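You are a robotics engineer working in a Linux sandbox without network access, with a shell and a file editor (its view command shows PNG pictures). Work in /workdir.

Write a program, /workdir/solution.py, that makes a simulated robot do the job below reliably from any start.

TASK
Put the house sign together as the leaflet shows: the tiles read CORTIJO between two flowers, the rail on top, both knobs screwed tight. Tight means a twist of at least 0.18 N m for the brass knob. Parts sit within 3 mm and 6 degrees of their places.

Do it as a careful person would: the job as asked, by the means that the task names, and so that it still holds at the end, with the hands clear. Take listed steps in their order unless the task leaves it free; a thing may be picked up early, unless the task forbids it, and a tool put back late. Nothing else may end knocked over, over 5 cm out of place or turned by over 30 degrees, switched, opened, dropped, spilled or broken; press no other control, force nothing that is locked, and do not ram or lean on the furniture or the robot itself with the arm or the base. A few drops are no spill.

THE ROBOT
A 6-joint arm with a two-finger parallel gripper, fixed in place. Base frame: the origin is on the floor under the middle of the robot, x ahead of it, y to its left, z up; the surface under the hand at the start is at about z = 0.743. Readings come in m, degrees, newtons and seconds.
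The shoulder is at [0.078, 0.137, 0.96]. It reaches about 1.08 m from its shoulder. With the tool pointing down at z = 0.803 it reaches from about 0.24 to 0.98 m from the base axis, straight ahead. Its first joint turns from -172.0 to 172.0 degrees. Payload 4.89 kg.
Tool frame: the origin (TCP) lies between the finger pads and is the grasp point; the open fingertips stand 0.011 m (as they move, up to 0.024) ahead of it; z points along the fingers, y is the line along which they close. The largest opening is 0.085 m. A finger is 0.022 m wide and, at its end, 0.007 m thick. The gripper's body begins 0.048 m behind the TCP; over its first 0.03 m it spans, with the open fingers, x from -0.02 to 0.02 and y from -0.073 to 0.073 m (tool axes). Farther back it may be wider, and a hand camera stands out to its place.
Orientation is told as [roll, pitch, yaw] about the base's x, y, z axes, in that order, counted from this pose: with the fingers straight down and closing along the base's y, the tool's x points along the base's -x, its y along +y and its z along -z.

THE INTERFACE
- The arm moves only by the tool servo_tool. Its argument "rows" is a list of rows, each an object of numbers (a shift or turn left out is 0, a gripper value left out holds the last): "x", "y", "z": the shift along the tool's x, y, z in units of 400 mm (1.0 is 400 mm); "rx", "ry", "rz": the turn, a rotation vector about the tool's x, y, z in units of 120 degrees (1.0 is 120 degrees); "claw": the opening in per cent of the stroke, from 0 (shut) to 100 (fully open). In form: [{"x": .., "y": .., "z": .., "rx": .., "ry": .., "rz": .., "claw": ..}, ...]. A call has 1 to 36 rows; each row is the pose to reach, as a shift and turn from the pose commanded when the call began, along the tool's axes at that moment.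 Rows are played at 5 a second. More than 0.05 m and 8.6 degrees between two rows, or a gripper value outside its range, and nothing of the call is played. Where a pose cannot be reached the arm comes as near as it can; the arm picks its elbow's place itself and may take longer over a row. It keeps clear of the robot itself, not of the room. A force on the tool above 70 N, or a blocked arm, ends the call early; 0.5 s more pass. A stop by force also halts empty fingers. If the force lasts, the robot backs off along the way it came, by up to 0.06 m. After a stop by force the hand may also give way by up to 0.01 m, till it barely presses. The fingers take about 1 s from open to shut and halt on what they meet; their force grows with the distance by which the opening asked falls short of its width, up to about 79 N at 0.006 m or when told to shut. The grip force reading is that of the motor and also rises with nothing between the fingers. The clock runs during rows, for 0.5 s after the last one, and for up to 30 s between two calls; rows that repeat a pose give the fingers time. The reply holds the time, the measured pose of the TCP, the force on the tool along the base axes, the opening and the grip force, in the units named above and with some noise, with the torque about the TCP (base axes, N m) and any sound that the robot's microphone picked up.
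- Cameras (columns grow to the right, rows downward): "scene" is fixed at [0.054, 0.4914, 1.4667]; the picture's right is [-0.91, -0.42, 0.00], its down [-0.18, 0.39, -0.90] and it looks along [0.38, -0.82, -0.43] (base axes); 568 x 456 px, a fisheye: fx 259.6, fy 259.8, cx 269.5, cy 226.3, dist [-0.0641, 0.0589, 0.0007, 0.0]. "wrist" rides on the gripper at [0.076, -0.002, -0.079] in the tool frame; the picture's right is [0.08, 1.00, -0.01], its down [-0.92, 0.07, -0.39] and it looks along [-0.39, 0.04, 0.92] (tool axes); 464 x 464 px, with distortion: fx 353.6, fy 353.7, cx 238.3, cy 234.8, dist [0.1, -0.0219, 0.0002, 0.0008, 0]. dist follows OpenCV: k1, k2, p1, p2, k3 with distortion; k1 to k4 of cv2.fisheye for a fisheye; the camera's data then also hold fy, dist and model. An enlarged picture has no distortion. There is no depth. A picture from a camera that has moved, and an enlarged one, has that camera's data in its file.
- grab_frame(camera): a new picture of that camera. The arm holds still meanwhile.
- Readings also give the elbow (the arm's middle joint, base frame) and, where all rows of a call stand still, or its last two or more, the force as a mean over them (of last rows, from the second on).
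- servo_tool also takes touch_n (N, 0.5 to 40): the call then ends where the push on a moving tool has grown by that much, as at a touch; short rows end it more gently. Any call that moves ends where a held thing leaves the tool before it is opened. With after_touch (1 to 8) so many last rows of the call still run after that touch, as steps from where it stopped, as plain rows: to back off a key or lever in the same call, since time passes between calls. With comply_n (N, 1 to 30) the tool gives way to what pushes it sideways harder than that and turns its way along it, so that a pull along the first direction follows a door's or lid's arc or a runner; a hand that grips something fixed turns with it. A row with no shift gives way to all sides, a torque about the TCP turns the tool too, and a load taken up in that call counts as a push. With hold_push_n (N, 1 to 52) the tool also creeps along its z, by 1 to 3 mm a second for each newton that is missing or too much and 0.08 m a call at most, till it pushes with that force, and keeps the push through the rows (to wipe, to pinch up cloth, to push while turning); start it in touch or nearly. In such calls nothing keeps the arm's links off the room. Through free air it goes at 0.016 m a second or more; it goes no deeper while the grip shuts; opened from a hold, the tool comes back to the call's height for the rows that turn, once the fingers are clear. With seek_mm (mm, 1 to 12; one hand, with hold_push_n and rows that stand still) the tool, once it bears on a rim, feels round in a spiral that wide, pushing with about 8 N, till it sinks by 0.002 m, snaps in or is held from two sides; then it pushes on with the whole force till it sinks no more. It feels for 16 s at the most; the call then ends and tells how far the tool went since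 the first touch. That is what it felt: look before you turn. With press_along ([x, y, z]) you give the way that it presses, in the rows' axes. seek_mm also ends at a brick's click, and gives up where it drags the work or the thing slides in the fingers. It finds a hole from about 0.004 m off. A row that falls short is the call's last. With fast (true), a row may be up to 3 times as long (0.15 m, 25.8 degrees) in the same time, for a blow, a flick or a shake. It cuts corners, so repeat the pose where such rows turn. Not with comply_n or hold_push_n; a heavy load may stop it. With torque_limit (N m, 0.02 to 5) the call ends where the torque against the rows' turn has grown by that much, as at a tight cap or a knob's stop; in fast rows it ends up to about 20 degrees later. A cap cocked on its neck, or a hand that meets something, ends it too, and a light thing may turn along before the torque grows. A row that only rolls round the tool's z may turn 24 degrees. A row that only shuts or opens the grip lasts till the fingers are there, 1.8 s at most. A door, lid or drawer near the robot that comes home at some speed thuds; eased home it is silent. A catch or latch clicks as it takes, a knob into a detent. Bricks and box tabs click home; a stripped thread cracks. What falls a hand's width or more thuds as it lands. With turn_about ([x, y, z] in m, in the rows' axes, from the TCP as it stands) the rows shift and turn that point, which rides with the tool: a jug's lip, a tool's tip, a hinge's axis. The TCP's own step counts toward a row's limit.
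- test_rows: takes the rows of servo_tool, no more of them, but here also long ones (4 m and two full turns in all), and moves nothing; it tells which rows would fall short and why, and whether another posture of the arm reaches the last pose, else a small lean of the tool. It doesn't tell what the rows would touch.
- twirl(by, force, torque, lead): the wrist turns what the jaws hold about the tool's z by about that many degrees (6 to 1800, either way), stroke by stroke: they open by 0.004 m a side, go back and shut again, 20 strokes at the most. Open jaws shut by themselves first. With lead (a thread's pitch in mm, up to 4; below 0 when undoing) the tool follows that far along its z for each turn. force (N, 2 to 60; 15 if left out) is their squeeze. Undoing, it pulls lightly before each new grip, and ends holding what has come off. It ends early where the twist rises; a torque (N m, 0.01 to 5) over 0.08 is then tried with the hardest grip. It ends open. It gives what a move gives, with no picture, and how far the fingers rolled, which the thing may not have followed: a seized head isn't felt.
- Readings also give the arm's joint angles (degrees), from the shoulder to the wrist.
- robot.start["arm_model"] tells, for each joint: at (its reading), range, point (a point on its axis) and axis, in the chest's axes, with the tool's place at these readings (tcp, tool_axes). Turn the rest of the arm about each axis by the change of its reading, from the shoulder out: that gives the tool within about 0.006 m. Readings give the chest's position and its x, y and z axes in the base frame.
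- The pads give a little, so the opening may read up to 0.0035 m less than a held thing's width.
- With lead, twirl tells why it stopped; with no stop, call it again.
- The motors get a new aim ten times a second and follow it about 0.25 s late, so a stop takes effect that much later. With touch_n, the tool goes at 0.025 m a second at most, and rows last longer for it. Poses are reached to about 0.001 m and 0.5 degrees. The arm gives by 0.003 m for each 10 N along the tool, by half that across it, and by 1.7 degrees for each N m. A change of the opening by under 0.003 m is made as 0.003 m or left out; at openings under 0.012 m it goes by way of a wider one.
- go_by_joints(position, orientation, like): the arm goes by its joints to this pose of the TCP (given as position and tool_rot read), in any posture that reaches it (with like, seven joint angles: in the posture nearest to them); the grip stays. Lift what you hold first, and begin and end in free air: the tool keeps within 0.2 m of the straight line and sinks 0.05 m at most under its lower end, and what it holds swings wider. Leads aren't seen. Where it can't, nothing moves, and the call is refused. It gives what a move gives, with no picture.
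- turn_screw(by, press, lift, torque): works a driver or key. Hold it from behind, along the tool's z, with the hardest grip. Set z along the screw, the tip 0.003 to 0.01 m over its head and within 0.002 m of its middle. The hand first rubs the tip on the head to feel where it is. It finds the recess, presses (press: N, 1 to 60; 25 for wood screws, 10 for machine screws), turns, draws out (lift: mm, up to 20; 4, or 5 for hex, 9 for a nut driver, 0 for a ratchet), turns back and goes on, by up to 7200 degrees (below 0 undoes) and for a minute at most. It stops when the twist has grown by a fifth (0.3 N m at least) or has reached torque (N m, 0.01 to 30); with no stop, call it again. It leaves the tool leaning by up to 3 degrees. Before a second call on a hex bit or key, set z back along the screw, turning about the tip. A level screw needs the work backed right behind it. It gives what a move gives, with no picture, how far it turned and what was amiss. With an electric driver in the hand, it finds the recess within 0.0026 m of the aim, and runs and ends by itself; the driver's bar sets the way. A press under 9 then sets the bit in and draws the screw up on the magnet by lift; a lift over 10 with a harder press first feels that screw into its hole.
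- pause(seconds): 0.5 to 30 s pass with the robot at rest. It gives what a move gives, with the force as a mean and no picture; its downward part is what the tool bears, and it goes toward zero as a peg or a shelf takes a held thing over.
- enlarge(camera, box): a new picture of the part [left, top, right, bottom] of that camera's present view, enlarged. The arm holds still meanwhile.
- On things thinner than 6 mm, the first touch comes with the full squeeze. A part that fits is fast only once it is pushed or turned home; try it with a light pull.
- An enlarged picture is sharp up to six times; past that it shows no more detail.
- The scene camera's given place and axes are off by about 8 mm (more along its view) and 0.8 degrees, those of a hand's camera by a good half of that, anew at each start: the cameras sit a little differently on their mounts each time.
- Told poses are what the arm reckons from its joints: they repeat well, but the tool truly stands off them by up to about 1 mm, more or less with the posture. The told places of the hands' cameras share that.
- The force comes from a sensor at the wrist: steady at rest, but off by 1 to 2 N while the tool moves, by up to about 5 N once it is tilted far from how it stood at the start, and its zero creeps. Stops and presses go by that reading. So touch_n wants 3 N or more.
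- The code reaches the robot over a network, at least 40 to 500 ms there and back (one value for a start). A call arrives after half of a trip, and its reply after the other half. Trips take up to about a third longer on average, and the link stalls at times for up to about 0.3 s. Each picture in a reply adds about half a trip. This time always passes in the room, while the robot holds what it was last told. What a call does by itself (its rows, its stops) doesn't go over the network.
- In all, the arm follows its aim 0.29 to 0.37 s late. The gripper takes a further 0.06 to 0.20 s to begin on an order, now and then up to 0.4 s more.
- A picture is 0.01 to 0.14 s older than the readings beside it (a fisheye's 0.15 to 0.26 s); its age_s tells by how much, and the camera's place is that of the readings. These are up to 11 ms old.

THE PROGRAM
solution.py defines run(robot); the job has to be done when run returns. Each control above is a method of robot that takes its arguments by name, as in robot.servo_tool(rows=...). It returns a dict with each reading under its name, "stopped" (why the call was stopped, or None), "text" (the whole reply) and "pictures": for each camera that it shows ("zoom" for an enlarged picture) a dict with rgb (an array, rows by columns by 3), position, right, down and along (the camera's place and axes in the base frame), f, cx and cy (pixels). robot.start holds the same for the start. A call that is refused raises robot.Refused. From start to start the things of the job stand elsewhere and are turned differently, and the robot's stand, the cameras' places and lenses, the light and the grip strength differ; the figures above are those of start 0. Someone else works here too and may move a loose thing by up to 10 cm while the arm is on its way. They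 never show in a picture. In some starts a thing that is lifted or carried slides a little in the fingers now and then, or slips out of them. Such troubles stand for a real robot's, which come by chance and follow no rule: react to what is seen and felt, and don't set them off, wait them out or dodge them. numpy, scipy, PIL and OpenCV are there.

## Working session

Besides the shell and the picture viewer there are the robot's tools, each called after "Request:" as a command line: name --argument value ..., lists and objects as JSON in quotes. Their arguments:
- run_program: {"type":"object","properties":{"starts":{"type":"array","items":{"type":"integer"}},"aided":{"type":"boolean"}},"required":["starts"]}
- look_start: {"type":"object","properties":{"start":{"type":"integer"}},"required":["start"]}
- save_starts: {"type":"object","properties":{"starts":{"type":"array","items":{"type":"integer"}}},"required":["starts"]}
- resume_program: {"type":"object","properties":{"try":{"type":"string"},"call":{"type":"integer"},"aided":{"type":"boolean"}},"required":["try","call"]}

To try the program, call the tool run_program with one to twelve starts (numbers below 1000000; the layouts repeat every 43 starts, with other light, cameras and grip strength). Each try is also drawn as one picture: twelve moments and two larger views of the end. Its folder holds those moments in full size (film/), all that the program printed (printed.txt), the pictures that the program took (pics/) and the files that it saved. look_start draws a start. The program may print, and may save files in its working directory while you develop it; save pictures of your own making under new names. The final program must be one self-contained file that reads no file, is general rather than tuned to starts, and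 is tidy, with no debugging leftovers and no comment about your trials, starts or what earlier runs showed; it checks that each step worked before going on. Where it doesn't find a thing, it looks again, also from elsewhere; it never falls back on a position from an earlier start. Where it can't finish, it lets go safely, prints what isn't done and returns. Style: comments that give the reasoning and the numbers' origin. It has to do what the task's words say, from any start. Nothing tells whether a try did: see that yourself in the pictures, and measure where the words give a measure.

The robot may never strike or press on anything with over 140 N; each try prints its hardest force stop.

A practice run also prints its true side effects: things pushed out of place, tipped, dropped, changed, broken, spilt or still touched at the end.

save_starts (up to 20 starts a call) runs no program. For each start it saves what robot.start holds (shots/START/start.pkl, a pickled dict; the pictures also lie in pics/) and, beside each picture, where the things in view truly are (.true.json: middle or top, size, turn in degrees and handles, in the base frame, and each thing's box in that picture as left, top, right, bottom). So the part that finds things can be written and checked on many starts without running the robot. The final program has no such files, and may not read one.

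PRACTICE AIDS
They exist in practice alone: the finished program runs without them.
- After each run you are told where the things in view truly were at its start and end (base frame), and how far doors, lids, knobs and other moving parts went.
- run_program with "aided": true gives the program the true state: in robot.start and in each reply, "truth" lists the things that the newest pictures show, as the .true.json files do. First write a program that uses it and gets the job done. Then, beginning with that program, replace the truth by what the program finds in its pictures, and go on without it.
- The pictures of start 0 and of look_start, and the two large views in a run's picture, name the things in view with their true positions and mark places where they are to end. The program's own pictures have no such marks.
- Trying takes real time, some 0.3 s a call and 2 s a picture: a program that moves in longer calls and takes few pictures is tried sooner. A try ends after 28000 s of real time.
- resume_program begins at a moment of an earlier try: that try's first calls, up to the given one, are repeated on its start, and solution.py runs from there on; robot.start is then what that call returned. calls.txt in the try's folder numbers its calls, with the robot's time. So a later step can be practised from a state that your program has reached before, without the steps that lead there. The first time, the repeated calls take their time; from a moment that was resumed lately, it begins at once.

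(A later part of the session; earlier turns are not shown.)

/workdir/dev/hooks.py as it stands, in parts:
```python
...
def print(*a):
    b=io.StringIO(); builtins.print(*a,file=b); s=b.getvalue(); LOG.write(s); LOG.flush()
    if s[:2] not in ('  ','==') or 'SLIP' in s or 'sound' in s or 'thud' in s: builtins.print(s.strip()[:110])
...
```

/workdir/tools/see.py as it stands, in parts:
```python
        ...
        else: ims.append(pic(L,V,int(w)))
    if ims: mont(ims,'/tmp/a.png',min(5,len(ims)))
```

```bash
cd /workdir && cat src/80_scout.py
```

```text
# ---------------------------------------------------------------- looking

KIT = Counter([*SIGN, "frame", "rail", "knob", "knob"])

# Views that show each place within half a metre of the frame from at least three sides: the TCP's distance
# from the base, its bearing from the frame's, its height, the hand's yaw from that bearing, and its pitch.
SURVEY = [(0.62, -25, 0.35, 120, -15), (0.74, -20, 0.35, 80, -15), (0.82, 5, 0.32, 80, 5), (0.62, 5, 0.35, 80, 5),
          (0.74, 10, 0.35, 40, 5), (0.5, -20, 0.35, 40, 5), (0.5, -20, 0.35, 0, 5), (0.56, 0, 0.35, -80, 5),
          (0.56, 30, 0.35, -40, 5), (0.74, 30, 0.35, -40, 5), (0.74, 30, 0.35, -80, 5), (0.74, 5, 0.35, -80, 5),
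          (0.74, -10, 0.35, -120, 5), (0.74, 25, 0.35, -165, -5)]


def slanting(yaw, degrees):
    """A line of sight that leans from straight down towards the heading yaw."""
    return pointing(yaw, degrees)[:, 2]


def best_of(things):
    return max(things, key=lambda thing: thing.match)


def showing(views, point):
    return [view for view in views if view.shows(view.project([point]))[0]]


def overlaps(thing, other):
    core = 0.3 * thing.middle + 0.7 * thing.out(corners(thing.shape.boxes[0]))
    return other.distance(np.vstack([thing.middle, core])).min() < 0


def settle(guess, views, table, others):
    """The part's best fit to close views. It counts as raised or tilted only if that
    fits clearly better than any way of lying flat on the table."""
    def fits(poses, freedom):
        parts = [guess.moved(pose) for pose in poses]
        for reaches in (8, 4, 2, 1.2), (3, 1.5, 1):
            parts = sorted((fit(part, views, reaches, freedom, others) for part in parts),
                           key=lambda part: -part.evidence)[:3]
        return parts

    def on_table(part, axes):
        return part.resting(axes, np.append(part.middle[:2], table))

    if guess.shape is KNOB:  # on its foot, its tip, its band, or its dome and finial
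        ways = [np.eye(3), turn(180 * Y)]
        ways += [turn(yaw * Z) @ turn(pitch * Y) for yaw in range(0, 360, 30) for pitch in (90, 122)]
    else:
        ways = [levelled(guess.pose.R) @ turn(roll * X) for roll in ((0, 90, 180, 270) if guess.shape is RAIL else [0])]
    flat = fits([on_table(guess, axes) for axes in ways], (10, 10, 0, 0, 0, 20, 0))
    best = flat[0]
    raised = [part.pose.shifted(rise * MM * Z) for part in flat for rise in (4, 12)]
    if guess.shape is RAIL:
        tilted = [guess.pose * Pose(R=turn(roll * X)) for roll in range(0, 360, 30)]
    else:
        ends = guess.out(np.outer(guess.shape.boxes[0][:, 2], Z))
        tilted = [guess.pose] + [guess.pose.turned(tilt * axis, end) for tilt, axis, end in
                                 product((-48, -32, -16, 16, 32, 48), guess.pose.R.T[:2], ends)]
    for poses, freedom in ((raised, (10, 10, 8, 0, 0, 20, 0)), (raised + tilted, ANYHOW)):
        part = fits(poses, freedom)[0]
        if part.evidence > 1.3 * best.evidence and part.seen(-0.05):
            best = part
    level = best.moved(on_table(best, levelled(best.pose.R)))
    if norm(level.corners() - best.corners()).max() < 4 * MM:  # heights far out are seen up to 3 mm wrong
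        best.pose = level.pose
    best.pose = best.pose.shifted(max(0, table - best.corners()[:, 2].min()) * Z)
    if best.shape is KNOB and not best.stands:
        best.pose = best.pose * upright((0, 0, 0), heading(-best.pose.R[2]))  # it is round, so its y can be level
    return best


class Scout:
    """Finds and checks the parts with the wrist camera, and keeps the bench's record of them."""

    def __init__(self, bench):
        self.bench, self.arm, self.lens = bench, bench.arm, bench.lens
        self.outlook = self.arm.wrist(self.arm.pose)
        self.bearing = None  # of the frame, once the camera is calibrated
        self.last_frame = None
        self.wood = 0.0  # the warmth of the table's colour
        self.lost = []  # things struck from the record, as they were last known

    def inspect(self, points, line=-Z, margin=15 * MM, nearest=0.17, screens=()):
        """Looks at the points as nearly along the line as there is room for, past the screens;
        failing any such place, from where the hand is."""
        points = np.reshape(points, (-1, 3))
        bench, camera = self.bench, self.lens.at(Pose()).R
        first, floor = self.arm.bearing(points.mean(0)) - 10, bench.free_height() + tip_reach(0)
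        options = []
        for yaw, pitch, row in product(range(0, 360, 15), range(-30, 31, 10), (-0.4, -0.15, 0.1, 0.3, 0.5)):
            axes = pointing(yaw, pitch)
            astray = np.degrees(np.arccos(min(1, line @ axes @ camera @ unit(np.array([0, row, 1])))))
            cost = astray / 12 + (astray / 10) ** 2 + abs(pitch) / 20 + abs(wrap(first - yaw) - self.arm.roll) / 120
            options += [(cost + distance / 0.08 + 12 * abs(row + 0.15) * margin / distance, axes, distance, row)
                        for distance in nearest * 1.22 ** np.arange(6)]
        best, least = None, np.inf
        for cost, axes, distance, row in sorted(options, key=lambda option: option[0]):
            if cost > least:
                break
            tool = self.lens.aimed(points.mean(0), axes, distance, row)
            if floor < tool.p[2] < bench.table + 0.35 and self.arm.reaches(tool) and bench.has_room(tool):
                cost += 12 * np.mean(~in_sight(self.lens.at(tool).p, points, screens))
                if cost < least:
                    best, least = tool, cost
        if best:
            bench.travel(best, STROKE)
        return self.lens.look(points, margin)

    def glance(self, tool, *detail):
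        """A picture from high up. Falling short of the pose does no harm, but meeting something does."""
        if not self.arm.move(self.arm.drawn_in(tool), opening=STROKE, rest=1) and self.arm.reply["stopped"]:
            raise Trouble(f"a move ended early: {self.arm.reply['stopped']}")
        return self.lens.look(*detail)

    def survey(self, bearing):
        tools = [Pose(self.arm.around(radius, bearing + aside, self.bench.table + height),
                      pointing(bearing + aside + yaw, pitch)) for radius, aside, height, yaw, pitch in SURVEY]
        self.bench.room.add([self.arm.base, *map(self.arm.wrist, tools)])
        return [self.glance(tool) for tool in tools]

    def spot_frame(self):
        """The frame's bearing. The hand first turns on the spot where it began, as there it is known to have room."""
        arm, views = self.arm, []
        bearing, radius = arm.bearing(self.outlook), arm.radius(self.outlook)

        def facing(yaw):
            return Pose(wrist + arm.hand * slanting(yaw, 12), pointing(yaw, 12))

        for _ in range(4):
            wrist = arm.around(radius, bearing, TOLD_TABLE + 0.585)
            views += [self.glance(facing(bearing + yaw)) for yaw in range(-105, 106, 30)]
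            for _, pose in dark_bars(views, Grid(wrist, 1.0, 6 * MM), TOLD_TABLE + 6 * MM, 0.33, 0.06, 0.04):
                if 0.4 < arm.radius(pose.p) < 1.15 and abs(arm.bearing(pose.p)) < 85:  # where the arm can work
                    view = self.glance(facing(heading(pose.p - wrist)), pose.p, 0.26)
                    frame = max((fit(Thing(FRAME, pose.at_height(TOLD_TABLE) * Pose(along * X), scale), [view],
                                     (24, 12, 6, 3), (25, 25, 0, 0, 0, 6, 0.05))
                                 for along, scale in product((-0.025, 0, 0.025), (0.95, 1.05))),
                                key=lambda frame: frame.evidence)
                    print('  spot %.2f b %.0f m %.2f e %.0f' % (_, arm.bearing(pose.p), frame.match, frame.evidence))  #DEV
                    if frame.seen() and frame.evidence > 35:  # most of it shows, and matches
                        return arm.bearing(frame.pose.p)
            bearing, radius = bearing + np.clip(25 - bearing, -20, 20), 0.55  # towards the scene camera's field
        raise Trouble("the frame is nowhere to be seen")

    def missing(self):
        return KIT - Counter(thing.name for thing in self.bench.things())

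    def missing_tiles(self):
        return [name for name in self.missing().elements() if name in SIGN]

    def lose(self, thing):
        self.bench.strike(thing)
        self.lost.append(thing)

    def first_look(self):
        """Calibrates the camera and finds the frame, and with it usually the whole kit. Returns the views."""
        arm, bench, bearing = self.arm, self.bench, self.spot_frame()
        views = self.survey(bearing)
        self.wood = np.median([warmth(view.rgb) for view in views])
        bench.table = calibrate(self.lens, views, arm.around(0.72, bearing + 5, 0))
        self.search(views, arm.around(0.76, bearing + 5, 0), 0.62)
        if not bench.frame:
            raise Trouble("what looked like the frame is something else")
        self.bearing = arm.bearing(bench.frame.pose.p)
        return views

    def look_round(self, centre, views):
        """Adds five views from all round the place, and searches there."""
        centre = np.append(centre[:2], self.bench.table + 0.03)
        views += [self.inspect(centre, slanting(self.arm.bearing(centre) + yaw, 22), 0.2, 0.36)
                  for yaw in range(-140, 141, 70)]
        self.search(views, centre, 0.36)

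    def take_stock(self):
        """Searches until the whole kit is accounted for: where the missing parts were last and
        round there, then all over the table, then from nearer round its edges."""
        arm, bench = self.arm, self.bench
        views = self.first_look() if self.bearing is None else []
        surveyed = bool(views)
        while self.lost:
            thing = self.lost.pop(0)
            if self.missing()[thing.name] and bench.frame:
                self.examine(thing)
            if self.missing()[thing.name]:
                self.look_round(thing.middle, views)
        if self.missing() and not surveyed:
            bench.travel(bench.raised(arm.pose))
            views += self.survey(self.bearing)
            bench.loose = []  # others may have moved too, or been mistaken for the missing one
            self.search(views, arm.around(0.76, self.bearing + 5, 0), 0.62)
        for aside, radius in product((-18, 24), (0.85, 0.6)):
            if self.missing():
                self.look_round(arm.around(radius, self.bearing + aside, 0), views)
        if self.missing():
            raise Trouble("not found: " + ", ".join(self.missing().elements()))

    def search(self, views, centre, half):
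        if self.missing()["frame"]:
            self.find_frame(views, Grid(centre, half + 0.05, 4 * MM))
        if not self.bench.frame:
            return
        if self.missing()["rail"]:
            self.find_rail(views, Grid(centre, half + 0.1, 3 * MM))
        # The tiles are read last: by then it is known that there is room to look at them from behind.
        grid, count = Grid(centre, half, 1.25 * MM), len(self.missing_tiles())
        tiles = self.guess_tiles(views, grid) if count else []
        if self.missing()["knob"]:
            self.find_knobs(views, grid, tiles[:count])
        self.read_tiles(tiles, count, views)
        if self.missing_tiles():
            self.find_fallen_tiles(views, grid, tiles)

    def enter(self, thing):
        self.bench.loose.append(thing)
        self.bench.note_place(thing)

    def vacant(self, thing):
        """Whether the thing could be there: not in another, and not far outside the known room."""
        return (self.bench.room.beyond(thing.middle) < 0.3
                and not any(overlaps(thing, other) for other in self.bench.parts()))

    def on_wood(self, thing, views):
        """Whether the table shows round the thing, and not the leaflet, which has drawings of the parts.
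        Paper has at most a third of the wood's warmth."""
        rim = ring(np.append(thing.middle[:2], self.bench.table), 0.05, 24)[0]
        colours = [sample(view.rgb, view.project(rim))[view.shows(view.project(rim))] for view in views]
        return np.percentile(np.append(warmth(np.concatenate(colours)), 0), 70) > 0.55 * self.wood

    def measure(self, bar, freedom=ON_TABLE, others=()):
        """Fits the frame or the rail to close views of both its ends, from above, where heights don't matter."""
        height = POST_TOP if bar.shape is FRAME else 0
        ends = sorted(bar.out(np.array([(-STUD, 0, height), (STUD, 0, height)]) * MM),
                      key=lambda end: norm(end - self.arm.pose.p))
        views = [self.inspect(end, margin=40 * MM) for end in ends]
        others = [other for other in others if other is not bar]
        seen = best_of(fit(bar.moved(bar.pose), views, reaches, freedom, others)
                       for reaches in ((2.5, 1.2), (5, 2.5, 1.2), (15, 8, 4, 2, 1.2)))
        bar.pose, bar.scale, bar.match = seen.pose, seen.scale, seen.match
        return bar

    def check_frame(self):
        frame = self.bench.frame
        if not self.measure(frame, others=self.bench.things()).seen(0.1):  # iron on iron is faint
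            self.lose(frame)
            raise Trouble("the frame isn't where it was")

    def find_frame(self, views, grid):
        bench, old = self.bench, self.last_frame
        scales, stretch = ([old.scale], 0) if old else ((0.92, 0.97, 1.03, 1.09), 0.04)
        for _, pose in dark_bars(views, grid, bench.table + 6 * MM, 0.33, 0.06, 0.04):
            if old and abs(wrap(pose.yaw - old.pose.yaw)) > 90:
                pose = pose.turned(180 * Z)
            guesses = [Thing(FRAME, pose.at_height(bench.table), scale, "frame") for scale in scales]
            frame = best_of(fit(guess, views, (12, 6, 3, 1.5), (15, 15, 0, 0, 0, 5, stretch), bench.assembly(guess))
                            for guess in guesses)
            if frame.seen():
                bench.note_place(frame)
                self.measure(frame, (5, 5, 0, 0, 0, 2, stretch / 4), bench.assembly(frame))
                if not bench.fitted:
                    sides = [self.inspect(frame.out(WALL_TOP * MM * Z), slanting(frame.pose.yaw + side, 28), 0.06)
                             for side in (-90, 90)]
                    if sum(wall_evidence(frame, view) for view in views + 3 * sides) < 0:
                        frame.pose = frame.pose.turned(180 * Z)
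                bench.frame = self.last_frame = frame
                return

    def find_rail(self, views, grid):
        """It lies on the table, or after a fall perhaps with one end or both on the frame."""
        bench, scale = self.bench, self.bench.frame.scale
        for height, slopes in ((RAIL_LIP, [0]), (45, [-14, 14]), (POST_TOP + RAIL_LIP, [0])):
            z = bench.table + height * MM * scale
            for _, pose in dark_bars(views, grid, z + RAIL_THICK * MM, 2 * RAIL_HALF * MM * scale, 0.016, 0.014):
                guesses = [Thing(RAIL, pose.at_height(z) * Pose(R=turn(slope * Y)), scale, "rail") for slope in slopes]
                rail = best_of(fit(guess, views, (12, 6, 3), others=bench.parts()) for guess in guesses)
                fit(rail, views, (12, 6, 3, 1.5), ANYHOW, bench.parts())
                if rail.seen(0.15) and self.vacant(rail) and self.on_wood(rail, views) and self.examine(rail):
                    return

    def guess_tiles(self, views, grid):
        """Tiles are told by their tops. They count as found only once their faces have been read."""
        scale, foot = self.bench.frame.scale, self.bench.table + 5.5 * MM  # in a holder
        tops = rectangles(views, grid, foot + TILE_HEIGHT * MM * scale, TILE_WIDTH * MM * scale,
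                          TILE_THICK * MM * scale, 20)
        guesses = [fit(Thing(TILE, pose.at_height(foot), scale), showing(views, pose.p), (4, 2, 1.2), AT_ANY_HEIGHT)
                   for _, pose in tops]
        return [tile for tile in guesses if tile.seen() and self.vacant(tile)]

    def read_tiles(self, guesses, count, views):
        bench, close, likely = self.bench, [], guesses[:count]
        for tile in 2 * likely + guesses[count:count + 2]:  # a second round profits from the views of the first
            if self.missing_tiles() and self.vacant(tile):
                self.read(tile, views, close, bench.things() + [other for other in likely if not overlaps(tile, other)])
                if self.missing()[tile.name]:
                    self.enter(tile)
                    bench.clutter.append(Thing(HOLDER, tile.pose.at_height(bench.table), tile.scale))

    def read(self, tile, views, close, screens):
        """Names the tile and turns its pose the right way round. Close views serve its neighbours too."""
        if tile.into(self.arm.base)[1] > 0:
            tile.pose = tile.pose.turned(180 * Z)  # the side towards the robot is the easier to see
        for look in (False, False, True, True):
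            if look and read_face(tile, close, screens) is None:
                close.append(self.inspect(tile.out(FACE[::12, ::15]), slanting(tile.pose.yaw + 90, 42), 0.1,
                                          screens=screens))
            fit(tile, showing(views + close, tile.middle), (2, 1.2), AT_ANY_HEIGHT, screens)
            tile.name = read_face(tile, close, screens)
            if tile.name in SIGN:
                return
            tile.pose = tile.pose.turned(180 * Z)

    def find_fallen_tiles(self, views, grid, standing):
        """They lie on a long edge, or flat, perhaps propped up on something. One that
        seems to stand but can't be read may lean, or stand on its head."""
        bench, scale, guesses = self.bench, self.bench.frame.scale, list(standing)
        tile = Thing(WHOLE_TILE, Pose(), scale)
        for roll, rise in ((0, 0), (90, 0), (90, 8), (90, 16), (90, 24)):
            width, height = np.roll((TILE_THICK, TILE_WIDTH), roll // 90) * MM * scale
            tops = rectangles(views, grid, bench.table + rise * MM + height, TILE_HEIGHT * MM * scale, width, 8)
            guesses += [fit(tile.moved(tile.resting(top.R @ ON_SIDE @ turn(roll * Z), top.p - height * Z)),
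                            showing(views, top.p), (6, 3, 1.5), ANYHOW, bench.parts()) for _, top in tops]
        likely = (guess for guess in sorted(guesses, key=lambda guess: -guess.match)
                  if self.missing_tiles() and guess.seen(0.05) and self.vacant(guess) and self.on_wood(guess, views))
        for guess in islice(likely, 3):
            self.examine(guess)

    def find_knobs(self, views, grid, tiles):
        """A knob looks round however it lies. After a fall it may also lie on a holder."""
        bench, scale, tried = self.bench, self.bench.frame.scale, list(tiles)
        for rise, count in ((0, 5), (12 * MM, 2)):
            rounds = circles(views, grid, bench.table + rise + 14 * MM * scale, 13 * MM * scale, 16)
            guesses = (Thing(KNOB, pose.at_height(bench.table + rise), scale, "knob") for _, pose in rounds
                       if all(other.distance(pose.p) > (0.02 if other.shape is TILE else 0) for other in tried))
            for guess in islice((g for g in guesses if self.vacant(g) and self.on_wood(g, views)), count):
                tried.append(guess)
                if self.examine(guess) and not self.missing()["knob"]:
                    return

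    def examine(self, guess):
        """Looks from several sides whether such a part is there, and how it lies. Enters it if so."""
        bench, centre = self.bench, guess.middle
        if guess.shape is RAIL:
            sights = [(guess.out(end * STUD * MM * X), slanting(guess.pose.yaw + side, 30))
                      for end, side in ((-1, -90), (-1, 90), (1, 90), (1, -90))]
        else:
            sights = [(centre, slanting(self.arm.bearing(centre) + yaw, 25))
                      for yaw in ((-45, 45) if guess.shape is KNOB else (-135, -45, 45, 135))]
        views = [self.inspect(point, line, 45 * MM, screens=bench.things()) for point, line in sights]
        part = settle(guess, views, bench.table, bench.parts())
        if part.shape in (TILE, WHOLE_TILE):
            part = self.named(part, views, guess)
        found = part.seen() and self.missing()[part.name] and self.vacant(part)
        if found:
            self.enter(part)
        return found

    def named(self, found, views, guess):
        """The tile turned so that it reads. If its face doesn't show, a tile that has hardly moved keeps its name.
        Any other passes for a missing one that doesn't stand, so that it is moved and read before it is fitted."""
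        ways = []
        for flip in (0 * X, 180 * Z, 180 * X, 180 * Y):
            tile = found.moved(found.pose.turned(found.pose.R @ flip, found.middle))
            tile.shape = TILE if tile.stands else WHOLE_TILE
            tile.name, tile.match = read_face(tile, views, self.bench.parts()), found.match
            if tile.name in SIGN:
                return tile
            ways.append(tile)
        for tile in ways:
            unmoved = tile.pose.angle_to(guess.pose) < 15 and norm(tile.pose.p - guess.pose.p) < 8 * MM
            if unmoved and guess.name in SIGN and tile.name is None:
                tile.name = guess.name
                return tile
        tile = max((way for way in ways if not way.stands), key=lambda way: (way.name is None) + way.pose.R[2, 2] / 3)
        tile.name = self.missing_tiles()[0] if tile.seen(-0.07) else None
        return tile
```

```bash
cd /workdir && cat tools/see.py | head -60; cat dev/hooks.py; python - <<'E'
import cv2,glob,numpy as np
fs=sorted(glob.glob('runs/053_start454302/pics/*_zoom.png'),key=lambda f:int(f.split('/')[-1].split('_')[0]))
print(len(fs))
ims=[]
for f in fs[21:29]:
    im=cv2.imread(f); print(f,im.shape); im=cv2.resize(im,(464,464)); cv2.putText(im,f[-12:-9],(5,20),0,0.7,(0,255,255),2); ims.append(im)
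cv2.imwrite('/tmp/a.png',np.vstack([np.hstack(ims[:4]),np.hstack(ims[4:])]))
E
```

```text
"""see.py run idx... : montage of pictures with the best fit that used each; 'ls' lists the pictures"""
import sys; sys.path.insert(0,'/workdir/tools')
from off import *
def thing(f,k='p'): return Thing(globals()[f['shape'][0]],Pose(*f[k]),f['scale'],f['name'])
def pic(L,V,i,size=360,g=0.8):
    F=[f for f in L.D['fits'] if i in f['views'] and f['shape'] and len(f['views'])<=3]
    f=max(F,key=lambda f:f['match']) if F else None
    im=draw(V[i],[thing(f)] if f else [],gamma=g)
    return label(cv2.resize(im,(size,size),interpolation=cv2.INTER_AREA),'%d %s %s'%(i,V[i].tag,'%.2f'%f['match'] if f else ''))
if __name__=='__main__':
    ims=[]
    for w in sys.argv[1:]:
        if 'start' in w: a,L,V=load('runs/'+w,True)
        elif w=='ls':
            import itertools
            print(' '.join('%s:%d-%d'%(k,g[0].index,g[-1].index) for k,g in ((k,list(g)) for k,g in itertools.groupby(V,key=lambda v:v.tag)))[:1800])
        else: ims.append(pic(L,V,int(w)))
    if ims: mont(ims,'/tmp/a.png',min(5,len(ims)))

# ---- development hooks
import pickle, time, traceback
SHOTS=[]; TAG=['']; JOB=[]; FITS=[]; CALLS=[0]
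np.set_printoptions(suppress=True,precision=4,linewidth=200)
_look=Lens.look
def look(self,*a,**k):
    rob=self.arm.robot; box={}
    class P:
        def enlarge(s,**kk): box['r']=rob.enlarge(**kk); return box['r']
    self.arm.robot=P()
    try: v=_look(self,*a,**k)
    finally: self.arm.robot=rob
    st=[f.name for f in traceback.extract_stack()[:-1]]
    SHOTS.append(dict(pic=box['r']['pictures']['zoom'],truth=box['r'].get('truth'),tool=(v.tool.p,v.tool.R),opening=self.arm.opening,mount=(self.mount.p,self.mount.R),tag=[n for n in st if n not in ('inspect','<listcomp>','glance','w')][-1],stack=st[-5:]))
    v.index=len(SHOTS)-1
    return v
Lens.look=look
_fit=fit
def fit(thing,views,*a,**k):
    p0=thing.pose; _fit(thing,views,*a,**k)
    st=[f.name for f in traceback.extract_stack()[:-1] if f.name not in ('<genexpr>','best_of','<listcomp>')]
    FITS.append(dict(by=st[-1],shape=[n for n,v in globals().items() if v is thing.shape][:1],views=[getattr(v,'index',-1) for v in views],p0=(p0.p,p0.R),p=(thing.pose.p,thing.pose.R),scale=thing.scale,match=thing.match,name=thing.name))
    return thing
def save(**extra): pickle.dump(dict(shots=SHOTS,fits=FITS,**extra),open('shots.pkl','wb'))
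def T(r,name): return [t for t in r['truth'] if name in t['name']]
def show(a,tag=''):
    r=a.reply
    print(tag,r['clock'],r['position'],r['tool_rot'],'F',r.get('mean force',r['contact_force']),'T',r['torque'],'w',r['gripper_width'],r['grip_force'],extras(r) or '')
def extras(r): return {k:v for k,v in r.items() if k not in ('mean force','clock','position','tool_rot','contact_force','torque','gripper_width','grip_force','stopped','text','joint angles','elbow','chest position','chest axes','truth','pictures','arm_model','stops so far','hardest press of base, trunk or arm so far') and not k.startswith('joints allow')}
def wrapm(cls,name,before=None,after=None):
    f=getattr(cls,name)
    def w(self,*a,**k):
        if before: before(self,*a,**k)
        r=f(self,*a,**k)
        if after: after(self,r,*a,**k)
        return r
    setattr(cls,name,w)
T0=time.time()
def _note(self,r,reply):
    CALLS[0]+=1
    e={k:v for k,v in extras(reply).items() if 'changed by as much' not in str(v) and 'torque grew' not in str(v)}
    if e: print('   !',CALLS[0]+len(SHOTS),reply['clock'],reply['position'],reply['gripper_width'],str(e)[:170])
wrapm(Arm,'note',after=_note)
wrapm(Job,'__init__',after=lambda s,r,*a:JOB.append(s))
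def tp(t): return dict(shape=[n for n,v in globals().items() if v is t.shape][0],p=t.pose.p.round(5).tolist(),r=turn_of(t.pose.R).round(3).tolist(),s=round(float(t.scale),5),name=t.name)
STATES=[]
def state(j):
    b=j.bench
    return dict(call=CALLS[0]+len(SHOTS),table=float(b.table),mount=(b.lens.mount.p.tolist(),turn_of(b.lens.mount.R).tolist()),bearing=j.scout.bearing and float(j.scout.bearing),frame=b.frame and tp(b.frame),loose=[tp(t) for t in b.loose],holders=[tp(t) for t in b.clutter],fitted={k:tp(t) for k,t in b.fitted.items()},top=b.top.outline.tolist(),room=b.room.outline.tolist())
def _att(s,name,step):
    STATES.append(dict(state(s),step=name)); print('==',name,'call',CALLS[0]+len(SHOTS),'pic',len(SHOTS),'t',s.arm.reply['clock'],'real %.0f'%(time.time()-T0))
wrapm(Job,'attempt',before=_att)
def near_truth(t):
    for s in SHOTS[::-1]:
        c=[u for u in s['truth'] or [] if norm(np.array(u['centre'][:2])-t.middle[:2])<0.015 and 'holder' not in u['name']]
        if c: return '| true %s %s yaw %s tilt %s z %s'%(c[0]['name'],((t.middle-c[0]['centre'])[:2]*1000).round(1),c[0]['yaw'],c[0]['tilt'],c[0]['foot_top_z'][0])
    return ''
def desc(t): return '%s %s yaw %.1f up %.2f m %.2f %s'%(t.name,t.pose.p,t.pose.yaw if t.stands else heading(t.pose.R[:,2]),t.pose.R[2,2],t.match,near_truth(t))
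wrapm(Scout,'enter',before=lambda s,t:print('  enter',len(SHOTS),desc(t)))
wrapm(Scout,'find_frame',after=lambda s,r,*a:print('  frame',s.bench.frame and (desc(s.bench.frame),round(float(s.bench.frame.scale),4)),'table %.4f'%s.bench.table))
wrapm(Scout,'spot_frame',after=lambda s,r:print('  bearing %.1f'%r))
def lastfit():
    f=FITS[-1]; return '%s %s m %.2f'%((Pose(*f['p0']).into(f['p'][0])*1000).round(1),turn_of(f['p0'][1].T@f['p'][1]).round(2),f['match'])
wrapm(Scout,'measure',after=lambda s,r,*a,**k:print('  measure',r.name,lastfit()))
def _g(s,thing,point,yaw,width,gap,depth,lift,tilt=0,lean=0,cost=0.0): s.d='x%d g%.0f z%.0f w%.0f t%d l%d'%(point[0],gap,point[2]-depth,width,tilt,lean)
wrapm(Grasp,'__init__',before=_g)
wrapm(Hand,'pick',after=lambda s,r,t,g:print('  picked',t.name,g.d,'look',lastfit(),'w %.1f'%((s.arm.opening-g.width)*1000)))
def true_hold(b):
    t=b.in_hand()[0]; c=[u for u in SHOTS[-1]['truth'] or [] if norm(np.array(u['centre'])-t.middle)<0.03]
    if not c: return ''
    d=(c[0]['centre']-t.middle)@t.pose.R*1000-[0,0,{KNOB:4.5,RAIL:-3.75}.get(t.shape,0)]
    return 'TRUE %s tilt %s'%(d.round(1),c[0]['tilt'])+(' SLIP' if norm(d)>2.8 or 1<c[0]['tilt']<88 else '')
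import builtins, io
LOG=open('log.txt','w')
def print(*a):
    b=io.StringIO(); builtins.print(*a,file=b); s=b.getvalue(); LOG.write(s); LOG.flush()
    if s[:2] not in ('  ','==') or 'SLIP' in s or 'sound' in s or 'thud' in s: builtins.print(s.strip()[:110])
_run=run
def run(robot):
    try: _run(robot)
    finally:
        try:
            JOB[0].bench.lens.look()
        finally: save(states=STATES)
        print('real %.0f'%(time.time()-T0),'pics',len(SHOTS),'calls',CALLS[0])
345
runs/053_start454302/pics/053_zoom.png (464, 464, 3)
runs/053_start454302/pics/056_zoom.png (464, 464, 3)
runs/053_start454302/pics/059_zoom.png (464, 464, 3)
runs/053_start454302/pics/061_zoom.png (464, 464, 3)
runs/053_start454302/pics/064_zoom.png (464, 464, 3)
runs/053_start454302/pics/067_zoom.png (464, 464, 3)
runs/053_start454302/pics/070_zoom.png (464, 464, 3)
runs/053_start454302/pics/073_zoom.png (464, 464, 3)
```

View /tmp/a.png

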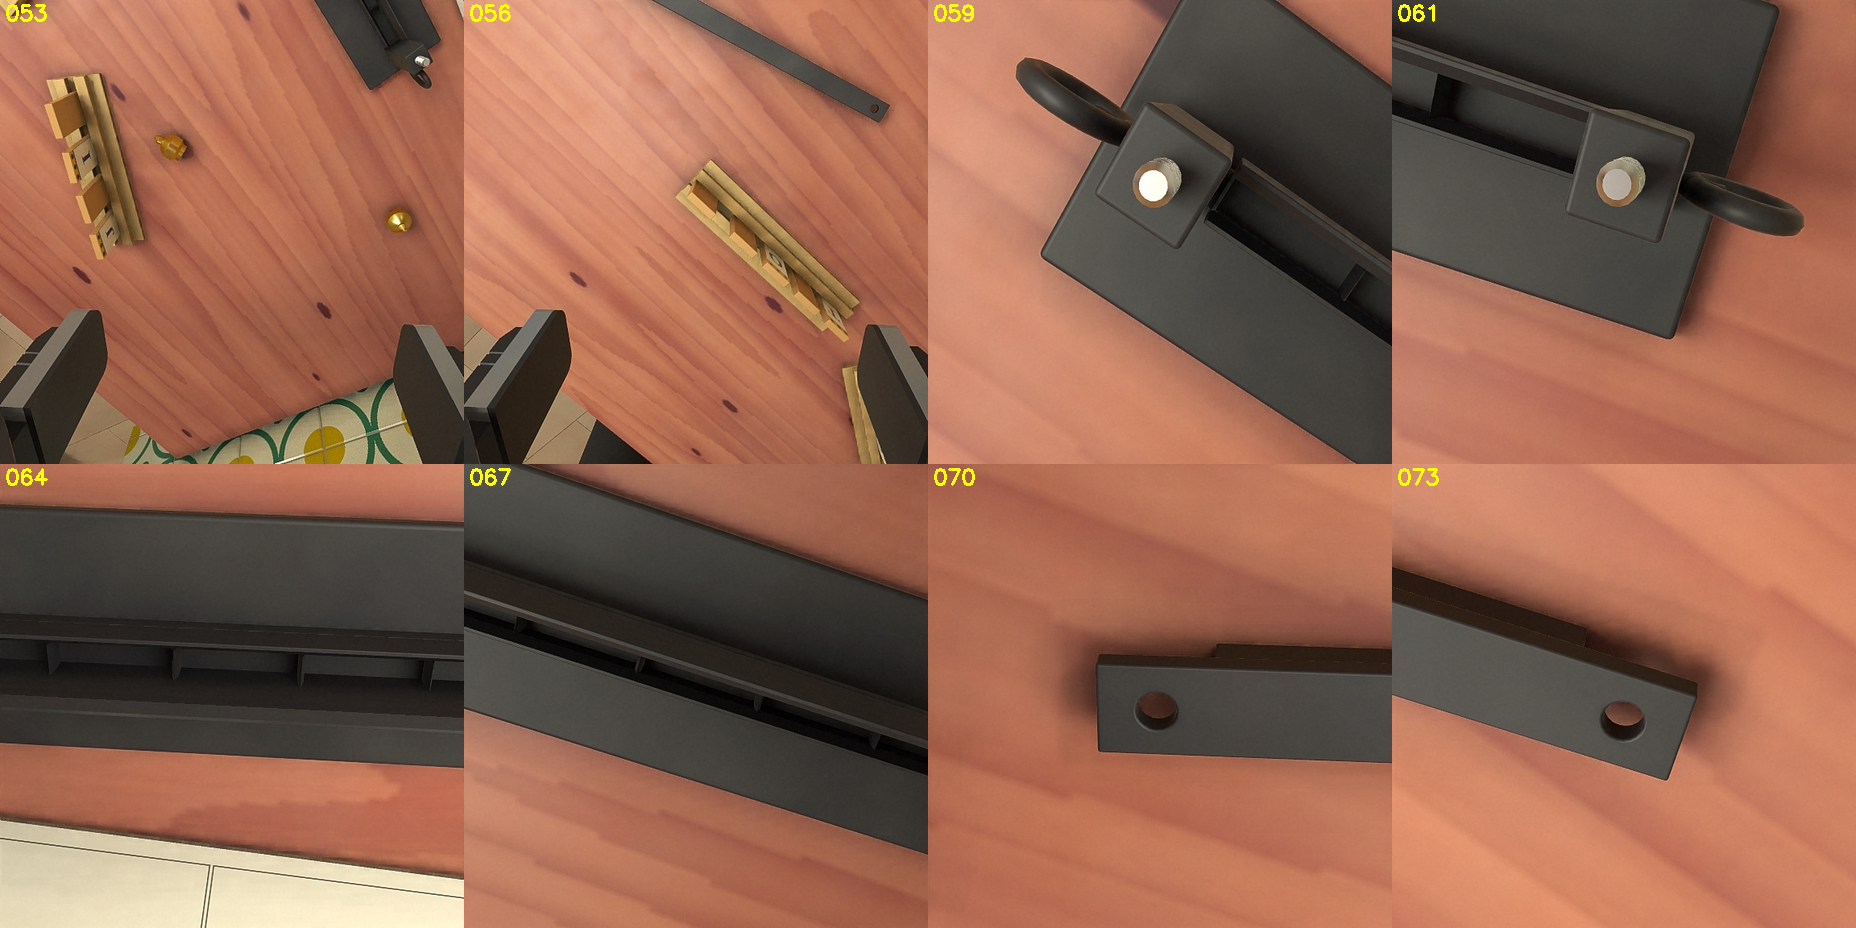

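```bash
cd /workdir && cat src/90_job.py
```

```text
# ---------------------------------------------------------------- the job

THREAD_PITCH = 1 * MM  # M6
TIGHT = 0.18  # N m


class Job:
    """The leaflet's steps. Each one checks its result, and can be tried again after Trouble."""

    def __init__(self, robot):
        self.arm = Arm(robot)
        self.bench = Bench(self.arm, Lens(self.arm))
        self.scout = Scout(self.bench)
        self.hand = Hand(self.scout)
        self.twists = {-1: 0.0, 1: 0.0}  # that the knob at each end has had

    def steps(self):
        yield "finding the parts", self.scout.take_stock
        yield "bringing the frame within reach", self.bring_frame_near
        for number, name in enumerate(SIGN):
            yield f"tile {number + 1} ({name})", partial(self.set_tile, number)
        yield "the rail", self.set_rail
        yield "starting the left knob", partial(self.start_knob, -1)
        yield "starting the right knob", partial(self.start_knob, 1)
        yield "tightening the knobs", self.tighten_knobs
        yield "the last check of the tiles", self.proofread

    def seat(self, x, z, yaw=0):
        """A pose in the frame's coordinates, from nominal millimetres."""
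        return upright(np.array([x, 0, z]) * MM * self.bench.frame.scale, yaw)

    def over(self, seat, along=0):
        """Carries the held part over its seat. Returns the seat's pose as it is seen from there,
        which takes out the arm's own error. Only near an end does that show how far along it is."""
        bench, frame = self.bench, self.bench.frame
        self.hand.carry(frame.pose * seat)
        seen = fit(frame.moved(frame.pose), [bench.lens.look()], (3, 1.5, 1), (along, 2, 0, 0, 0, 0, 0),
                   bench.assembly(frame)[1:] + bench.in_hand(), frame.pose.R)
        print('  over', (frame.pose.into(seen.pose.p) * 1000).round(1), '%.2f' % seen.match)  #DEV
        if not seen.seen(0.08):  # iron on iron is faint, the more so in the hand's shadow
            self.scout.lose(frame)
            raise Trouble("the frame isn't where it was")
        return seen.pose * seat

    def accept(self, key, part, seat):
        """Enters a part as fitted if it was seen down in its seat. Pockets and studs leave only a millimetre
        of play, so what can be amiss is its height and its tilt; 3 mm and 6 degrees are allowed."""
        place = self.bench.frame.pose * seat
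        offset = part.middle - part.moved(place).middle
        print('  accept', part.name, (place.into(part.pose.p) * 1000).round(1), turn_of(place.R.T @ part.pose.R).round(1), '%.2f' % part.match)  #DEV
        if not part.seen(0.1):
            self.scout.lose(part)
            raise Trouble(f"the {part.name} isn't seen in its place")
        if abs(offset[2]) > 2.5 * MM or norm(offset) > 5 * MM or part.pose.angle_to(place) > 4:
            raise Trouble(f"the {part.name} doesn't sit right")
        self.bench.loose.remove(part)
        self.bench.fitted[key] = part.moved(seat)

    def bring_frame_near(self):
        """The knobs can only be turned with the fingers straight down, so the frame may have to come nearer."""
        bench, frame = self.bench, self.bench.frame
        if stud_overreach(self.arm, frame) < 0:
            return
        if not self.hand.nudge(frame, frame_grasps(frame), nearer_places(bench, frame, stud_overreach)):
            raise Trouble("there is no room to bring the frame nearer")
        self.scout.check_frame()
        if stud_overreach(self.arm, bench.frame) > 0:
            raise Trouble("a stud is still out of reach")

    def see_tile(self, tile):
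        """A tile in the frame as a view of its face shows it: where it sits, and what it reads."""
        bench = self.bench
        screens = [other for other in bench.assembly(bench.frame) if norm(other.pose.p - tile.pose.p) > 5 * MM]
        view = self.scout.inspect(tile.out(FACE[::12, ::15]), slanting(tile.pose.yaw + 90, 42), 0.03, screens=screens)
        # The walls hold it in y. Its glazed border could pass for its top, but it reads only at its true height.
        for rise in (0, 4, 8, 12):
            seen = fit(tile.moved(tile.pose.shifted(rise * MM * Z)), [view], (3, 1.5, 1), (3, 0, 3, 0, 4, 0, 0),
                       screens, tile.pose.R)
            seen.name = read_face(seen, [view], screens)
            if seen.name in SIGN:
                break
        return seen

    def set_tile(self, number):
        seat = self.seat((number - len(SIGN) // 2) * PITCH, POCKET_FLOOR)
        place = Thing(TILE, self.bench.frame.pose * seat, self.bench.frame.scale)
        strays = [other for other in self.bench.loose if other.name != SIGN[number] and overlaps(place, other)]
        if strays and not self.hand.rearrange(strays[0]):
            raise Trouble(f"the {strays[0].name} is in the way")
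        self.hand.fetch(SIGN[number], [place.pose])
        goal = self.over(seat)
        # A pocket leaves half a millimetre all round. A tile that rubs in it drops home when it is let go.
        self.hand.insert(goal, 31 * MM, 4 * MM, 7, [(0, 0, 0), (1, 0, 0), (-1, 0, 0), (0, 1, 0), (0, -1, 0),
                                                    (2, 0, 0), (-2, 0, 0), (3.5, 0, 0), (-3.5, 0, 0)])
        tile = self.hand.release(goal)
        seen = self.see_tile(tile)
        tile.pose, tile.match = seen.pose, seen.match * (seen.name == tile.name)
        self.accept(("tile", number), tile, seat)

    def checked_rail(self):
        rail = next(thing for thing in self.bench.loose if thing.shape is RAIL)
        if not self.scout.measure(rail, others=self.bench.parts()).seen(0.1):
            self.scout.lose(rail)
            raise Trouble("the rail isn't where it was")
        return rail

    def set_rail(self):
        self.scout.check_frame()
        bench, frame, rail = self.bench, self.bench.frame, self.checked_rail()
        seats = [self.seat(0, POST_TOP, yaw) for yaw in (0, 180)]  # it fits either way round
        goals = [frame.pose * seat for seat in seats]
        if (rail.stands and rail_overreach(self.arm, rail) > 0
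                and self.hand.nudge(rail, awkward_rail_grasps(rail), nearer_places(bench, rail, rail_overreach))):
            self.checked_rail()
        seat = seats[self.hand.fetch("rail", goals)]
        goal = self.over(seat)
        # The holes find the studs from 1.5 mm off; on a stud's tip the rail stops 15 mm high.
        shifts = sorted(product((0, -2, 2, -4, 4), (0, -1.5, 1.5), (0, -0.5, 0.5)),
                        key=lambda shift: norm(np.array(shift) * (1, 1.5, 4.5)))
        self.hand.insert(goal, 25 * MM, 6 * MM, 6, shifts[:21])
        rail = self.hand.release(goal)
        self.scout.check_frame()
        side = min((-90, 90), key=lambda side: abs(wrap(rail.pose.yaw + side - self.arm.bearing(rail.pose.p))))
        views = [self.scout.inspect(rail.out(end * STUD * MM * X), slanting(rail.pose.yaw + side, slant), 0.04)
                 for end, slant in ((-1, 0), (-1, 45), (1, 45), (1, 0))]
        seen = best_of(fit(rail.moved(frame.pose * seat.shifted(rise * MM * Z)), views, (4, 2, 1),
                           (2, 2, 5, 0, 2, 1, 0), axes=rail.pose.R) for rise in (0, 6, 12))
        rail.pose, rail.match = seen.pose, seen.match
        self.accept("rail", rail, seat)

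    def start_knob(self, end):
        """Sets a knob on a stud and gives it the first turn without letting go."""
        self.scout.check_frame()
        arm, bench, frame = self.arm, self.bench, self.bench.frame
        height = STUD_TOP - 5.5  # its countersink takes in that much of the stud before the threads meet
        first = arm.posture(Pose(frame.out(end * STUD * MM * X), DOWN))[1]
        seat = self.seat(end * STUD, height, first + 160 - frame.pose.yaw)  # with the last joint wound right back
        self.hand.fetch("knob", [frame.pose * seat])
        goal = self.over(seat, along=2)
        tool = self.hand.tool_for(goal)
        self.hand.lower(goal, 11 * MM, 4)
        for seek in ({}, {"seek_mm": 3}):  # on the edge of its countersink a push centres it; seeking drags the frame
            if arm.pose.p[2] - tool.p[2] > 2 * MM:
                arm.play([arm.pose] * 8, hold_push_n=8, **seek)
                print('  seek', seek, ((arm.pose.p - tool.p) * 1000).round(1), arm.force)  #DEV
        if not -5 * MM < arm.pose.p[2] - tool.p[2] < 2 * MM:
            raise Trouble("the knob doesn't go onto the stud")
        arm.spin(165 - arm.roll, 10, hold_push_n=4, torque_limit=0.2)
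        show(arm, '  turned'); print('  ', ((arm.pose.p - tool.p) * 1000).round(1), arm.reply['stopped'])  #DEV
        # A light pull: a thread that has taken holds the hand back. 7 N would lift that end of the sign.
        arm.move(arm.pose.shifted(1 * MM * Z))
        if arm.move(arm.pose.shifted(5 * MM * Z), step=0.5 * MM, touch_n=5):
            raise Trouble("the knob's thread hasn't taken")
        show(arm, '  pulled'); print('  ', ((arm.pose.p - tool.p) * 1000).round(1), arm.reply['stopped'])  #DEV
        knob = self.hand.release(goal)
        bench.loose.remove(knob)
        bench.fitted["knob", end] = knob.moved(seat)

    def knob_gap(self, end):
        """How far the knob's foot is seen above the rail."""
        bench, frame = self.bench, self.bench.frame
        knob = bench.fitted["knob", end]
        centre = knob.moved(frame.pose * knob.pose).middle
        views = [self.scout.inspect(centre, slanting(self.arm.bearing(centre) + yaw, 40), 0.035) for yaw in (-60, 60)]
        seat = frame.pose * self.seat(end * STUD, POST_TOP + RAIL_THICK)
        seen = best_of(fit(knob.moved(seat.shifted(rise * MM * Z)), views, (4, 2, 1), (3, 3, 3, 0, 0, 0, 0))
                       for rise in (0, 5))
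        print('  gap', (seat.into(seen.pose.p) * 1000).round(1), '%.2f' % seen.match)  #DEV
        if not seen.seen(0.1):
            del bench.fitted["knob", end]
            self.scout.lose(seen)
            raise Trouble("the knob isn't on its stud")
        return seen.pose.p[2] - seat.p[2]

    def wrench(self, zero):
        """Turns on in small steps and returns the twist reached. That rises by 0.02 N m a degree, until
        the pads slip or the sign turns along. Single readings chatter by 0.1 N m, so four are averaged."""
        readings, twists = [0, 0, 0], [0]
        while twists[-1] < TIGHT + 0.12 and self.arm.roll < 160:
            self.arm.spin(2 if max(readings[-3:]) > 0.08 else 5)
            readings.append(self.arm.torque[2] - zero)
            twists.append(np.mean(readings[-4:]))
            patience = 1 if max(twists) > TIGHT + 0.06 else 8  # slipping pads catch again within 20 degrees
            if max(twists[-patience:]) < max(twists) > 0.12:
                break
        print('  twists', np.round(readings[3:], 2).tolist(), zero)  #DEV
        return max(twists)

    def follow_sign(self, pivot):
        """Finds the sign again after it may have swung along with a knob. Returns by how many degrees it has."""
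        bench, frame, before = self.bench, self.bench.frame, self.bench.frame.pose
        view = self.scout.inspect(pivot, margin=0.1)
        guesses = [frame.moved(before.turned(-angle * Z, pivot)) for angle in range(0, 46, 3)]
        frame.pose = best_of(fit(guess, [view], (4, 2, 1.2), others=bench.assembly(guess)) for guess in guesses).pose
        self.scout.check_frame()
        print('  swing %.1f' % before.angle_to(frame.pose), np.round([g.match for g in guesses], 2)[:8])  #DEV
        return before.angle_to(frame.pose)

    def tighten_knob(self, end):
        """Strokes with a soft grip, which slips harmlessly when the knob comes down on the rail,
        then small steps with the hardest grip. Returns the twist reached."""
        if ("knob", end) not in self.bench.fitted:
            self.start_knob(end)
        self.scout.check_frame()
        self.knob_gap(end)
        arm, bench, frame = self.arm, self.bench, self.bench.frame
        width = KNOB_WIDTH * MM * frame.scale
        place = frame.out(np.array([end * STUD, 0, POST_TOP + RAIL_THICK + 4]) * MM) + tip_reach(width) * Z
        tool = Pose(place, pointing(arm.posture(Pose(place, DOWN))[1] + 165))

        def regrip(opening):
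            arm.grip(width + 12 * MM)
            arm.spin(-165 - arm.roll)
            bench.go(tool)
            if abs(arm.grip(opening) - width) > 3.5 * MM:
                raise Trouble(f"the fingers shut to {arm.opening / MM:.1f} mm at the knob")

        bench.travel(bench.raised(tool), width + 16 * MM)
        try:
            bench.go(tool, step=5 * MM, touch_n=6)
            turned = 0
            while turned < 9 * 360:  # seven turns bring it down
                regrip(width - 2 * MM)
                free = arm.spin(330, 15, THREAD_PITCH, torque_limit=0.1)
                turned += max(arm.roll + 165, 60)
                print('  stroke', arm.roll, arm.opening, arm.reply['grip_force'], arm.force, arm.torque, arm.reply['stopped'])  #DEV
                if not free and "torque" in arm.reply["stopped"]:
                    break
            arm.grip(width + 12 * MM)
            arm.spin(-165 - arm.roll)
            arm.feel()
            zero = arm.torque[2]
            regrip(0)
            twist = self.wrench(zero)
        finally:
            arm.grip(width + 16 * MM)
            arm.move(arm.drawn_in(arm.pose.shifted(0.045 * Z)), step=0.012)
        if self.follow_sign(place) > 5:
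            twist = max(twist, 0.25)  # half of the sign's 18 N, dragged 0.33 m out with a friction of only 0.08
        if self.knob_gap(end) > 2 * MM:
            raise Trouble("the knob isn't down on the rail")
        return twist

    def tighten_knobs(self):
        enough = TIGHT + 0.03  # the zero of the reading is that uncertain
        for end, twist in self.twists.items():
            if twist < enough:
                self.twists[end] = self.tighten_knob(end)
        felt = "{:.2f} and {:.2f} N m".format(*self.twists.values())
        if min(self.twists.values()) < enough:
            raise Trouble(f"the twists rose to only {felt}")
        print(f"The knobs are tightened to {felt}.")

    def proofread(self):
        self.scout.check_frame()
        for number, name in enumerate(SIGN):
            tile = self.bench.fitted["tile", number]
            if self.see_tile(tile.moved(self.bench.frame.pose * tile.pose)).name != name:
                raise Trouble(f"tile {number + 1} reads wrong")

    def attempt(self, name, step):
        """Tries a step up to five times. Tells whether it worked."""
        for tries in range(5):
            try:
                self.hand.put_away()
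                if tries and self.bench.frame:
                    self.scout.check_frame()
                if tries == 3:
                    self.bench.loose, self.scout.lost = [], []  # something else may have moved: see everything afresh
                self.scout.take_stock()
                step()
                return True
            except (Trouble, self.arm.robot.Refused) as trouble:
                print(f"Trouble with {name}: {trouble}.")
        return False

    def withdraw(self):
        """Ends with empty fingers, high up between the robot and the work."""
        try:
            self.hand.put_away()
            bearing = self.arm.bearing(self.arm.wrist(self.arm.pose))
            self.bench.travel(Pose(self.arm.around(0.55, bearing, self.bench.table + 0.3), pointing(bearing, 10)))
        except (Trouble, self.arm.robot.Refused) as trouble:
            print(f"The hand could not be taken clear: {trouble}.")


def run(robot):
    job = Job(robot)
    steps = list(job.steps())
    while steps and job.attempt(*steps[0]):
        steps.pop(0)
    job.withdraw()
    print("Not done: " + ", ".join(name for name, _ in steps) + "." if steps else "The sign is put together.")
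```

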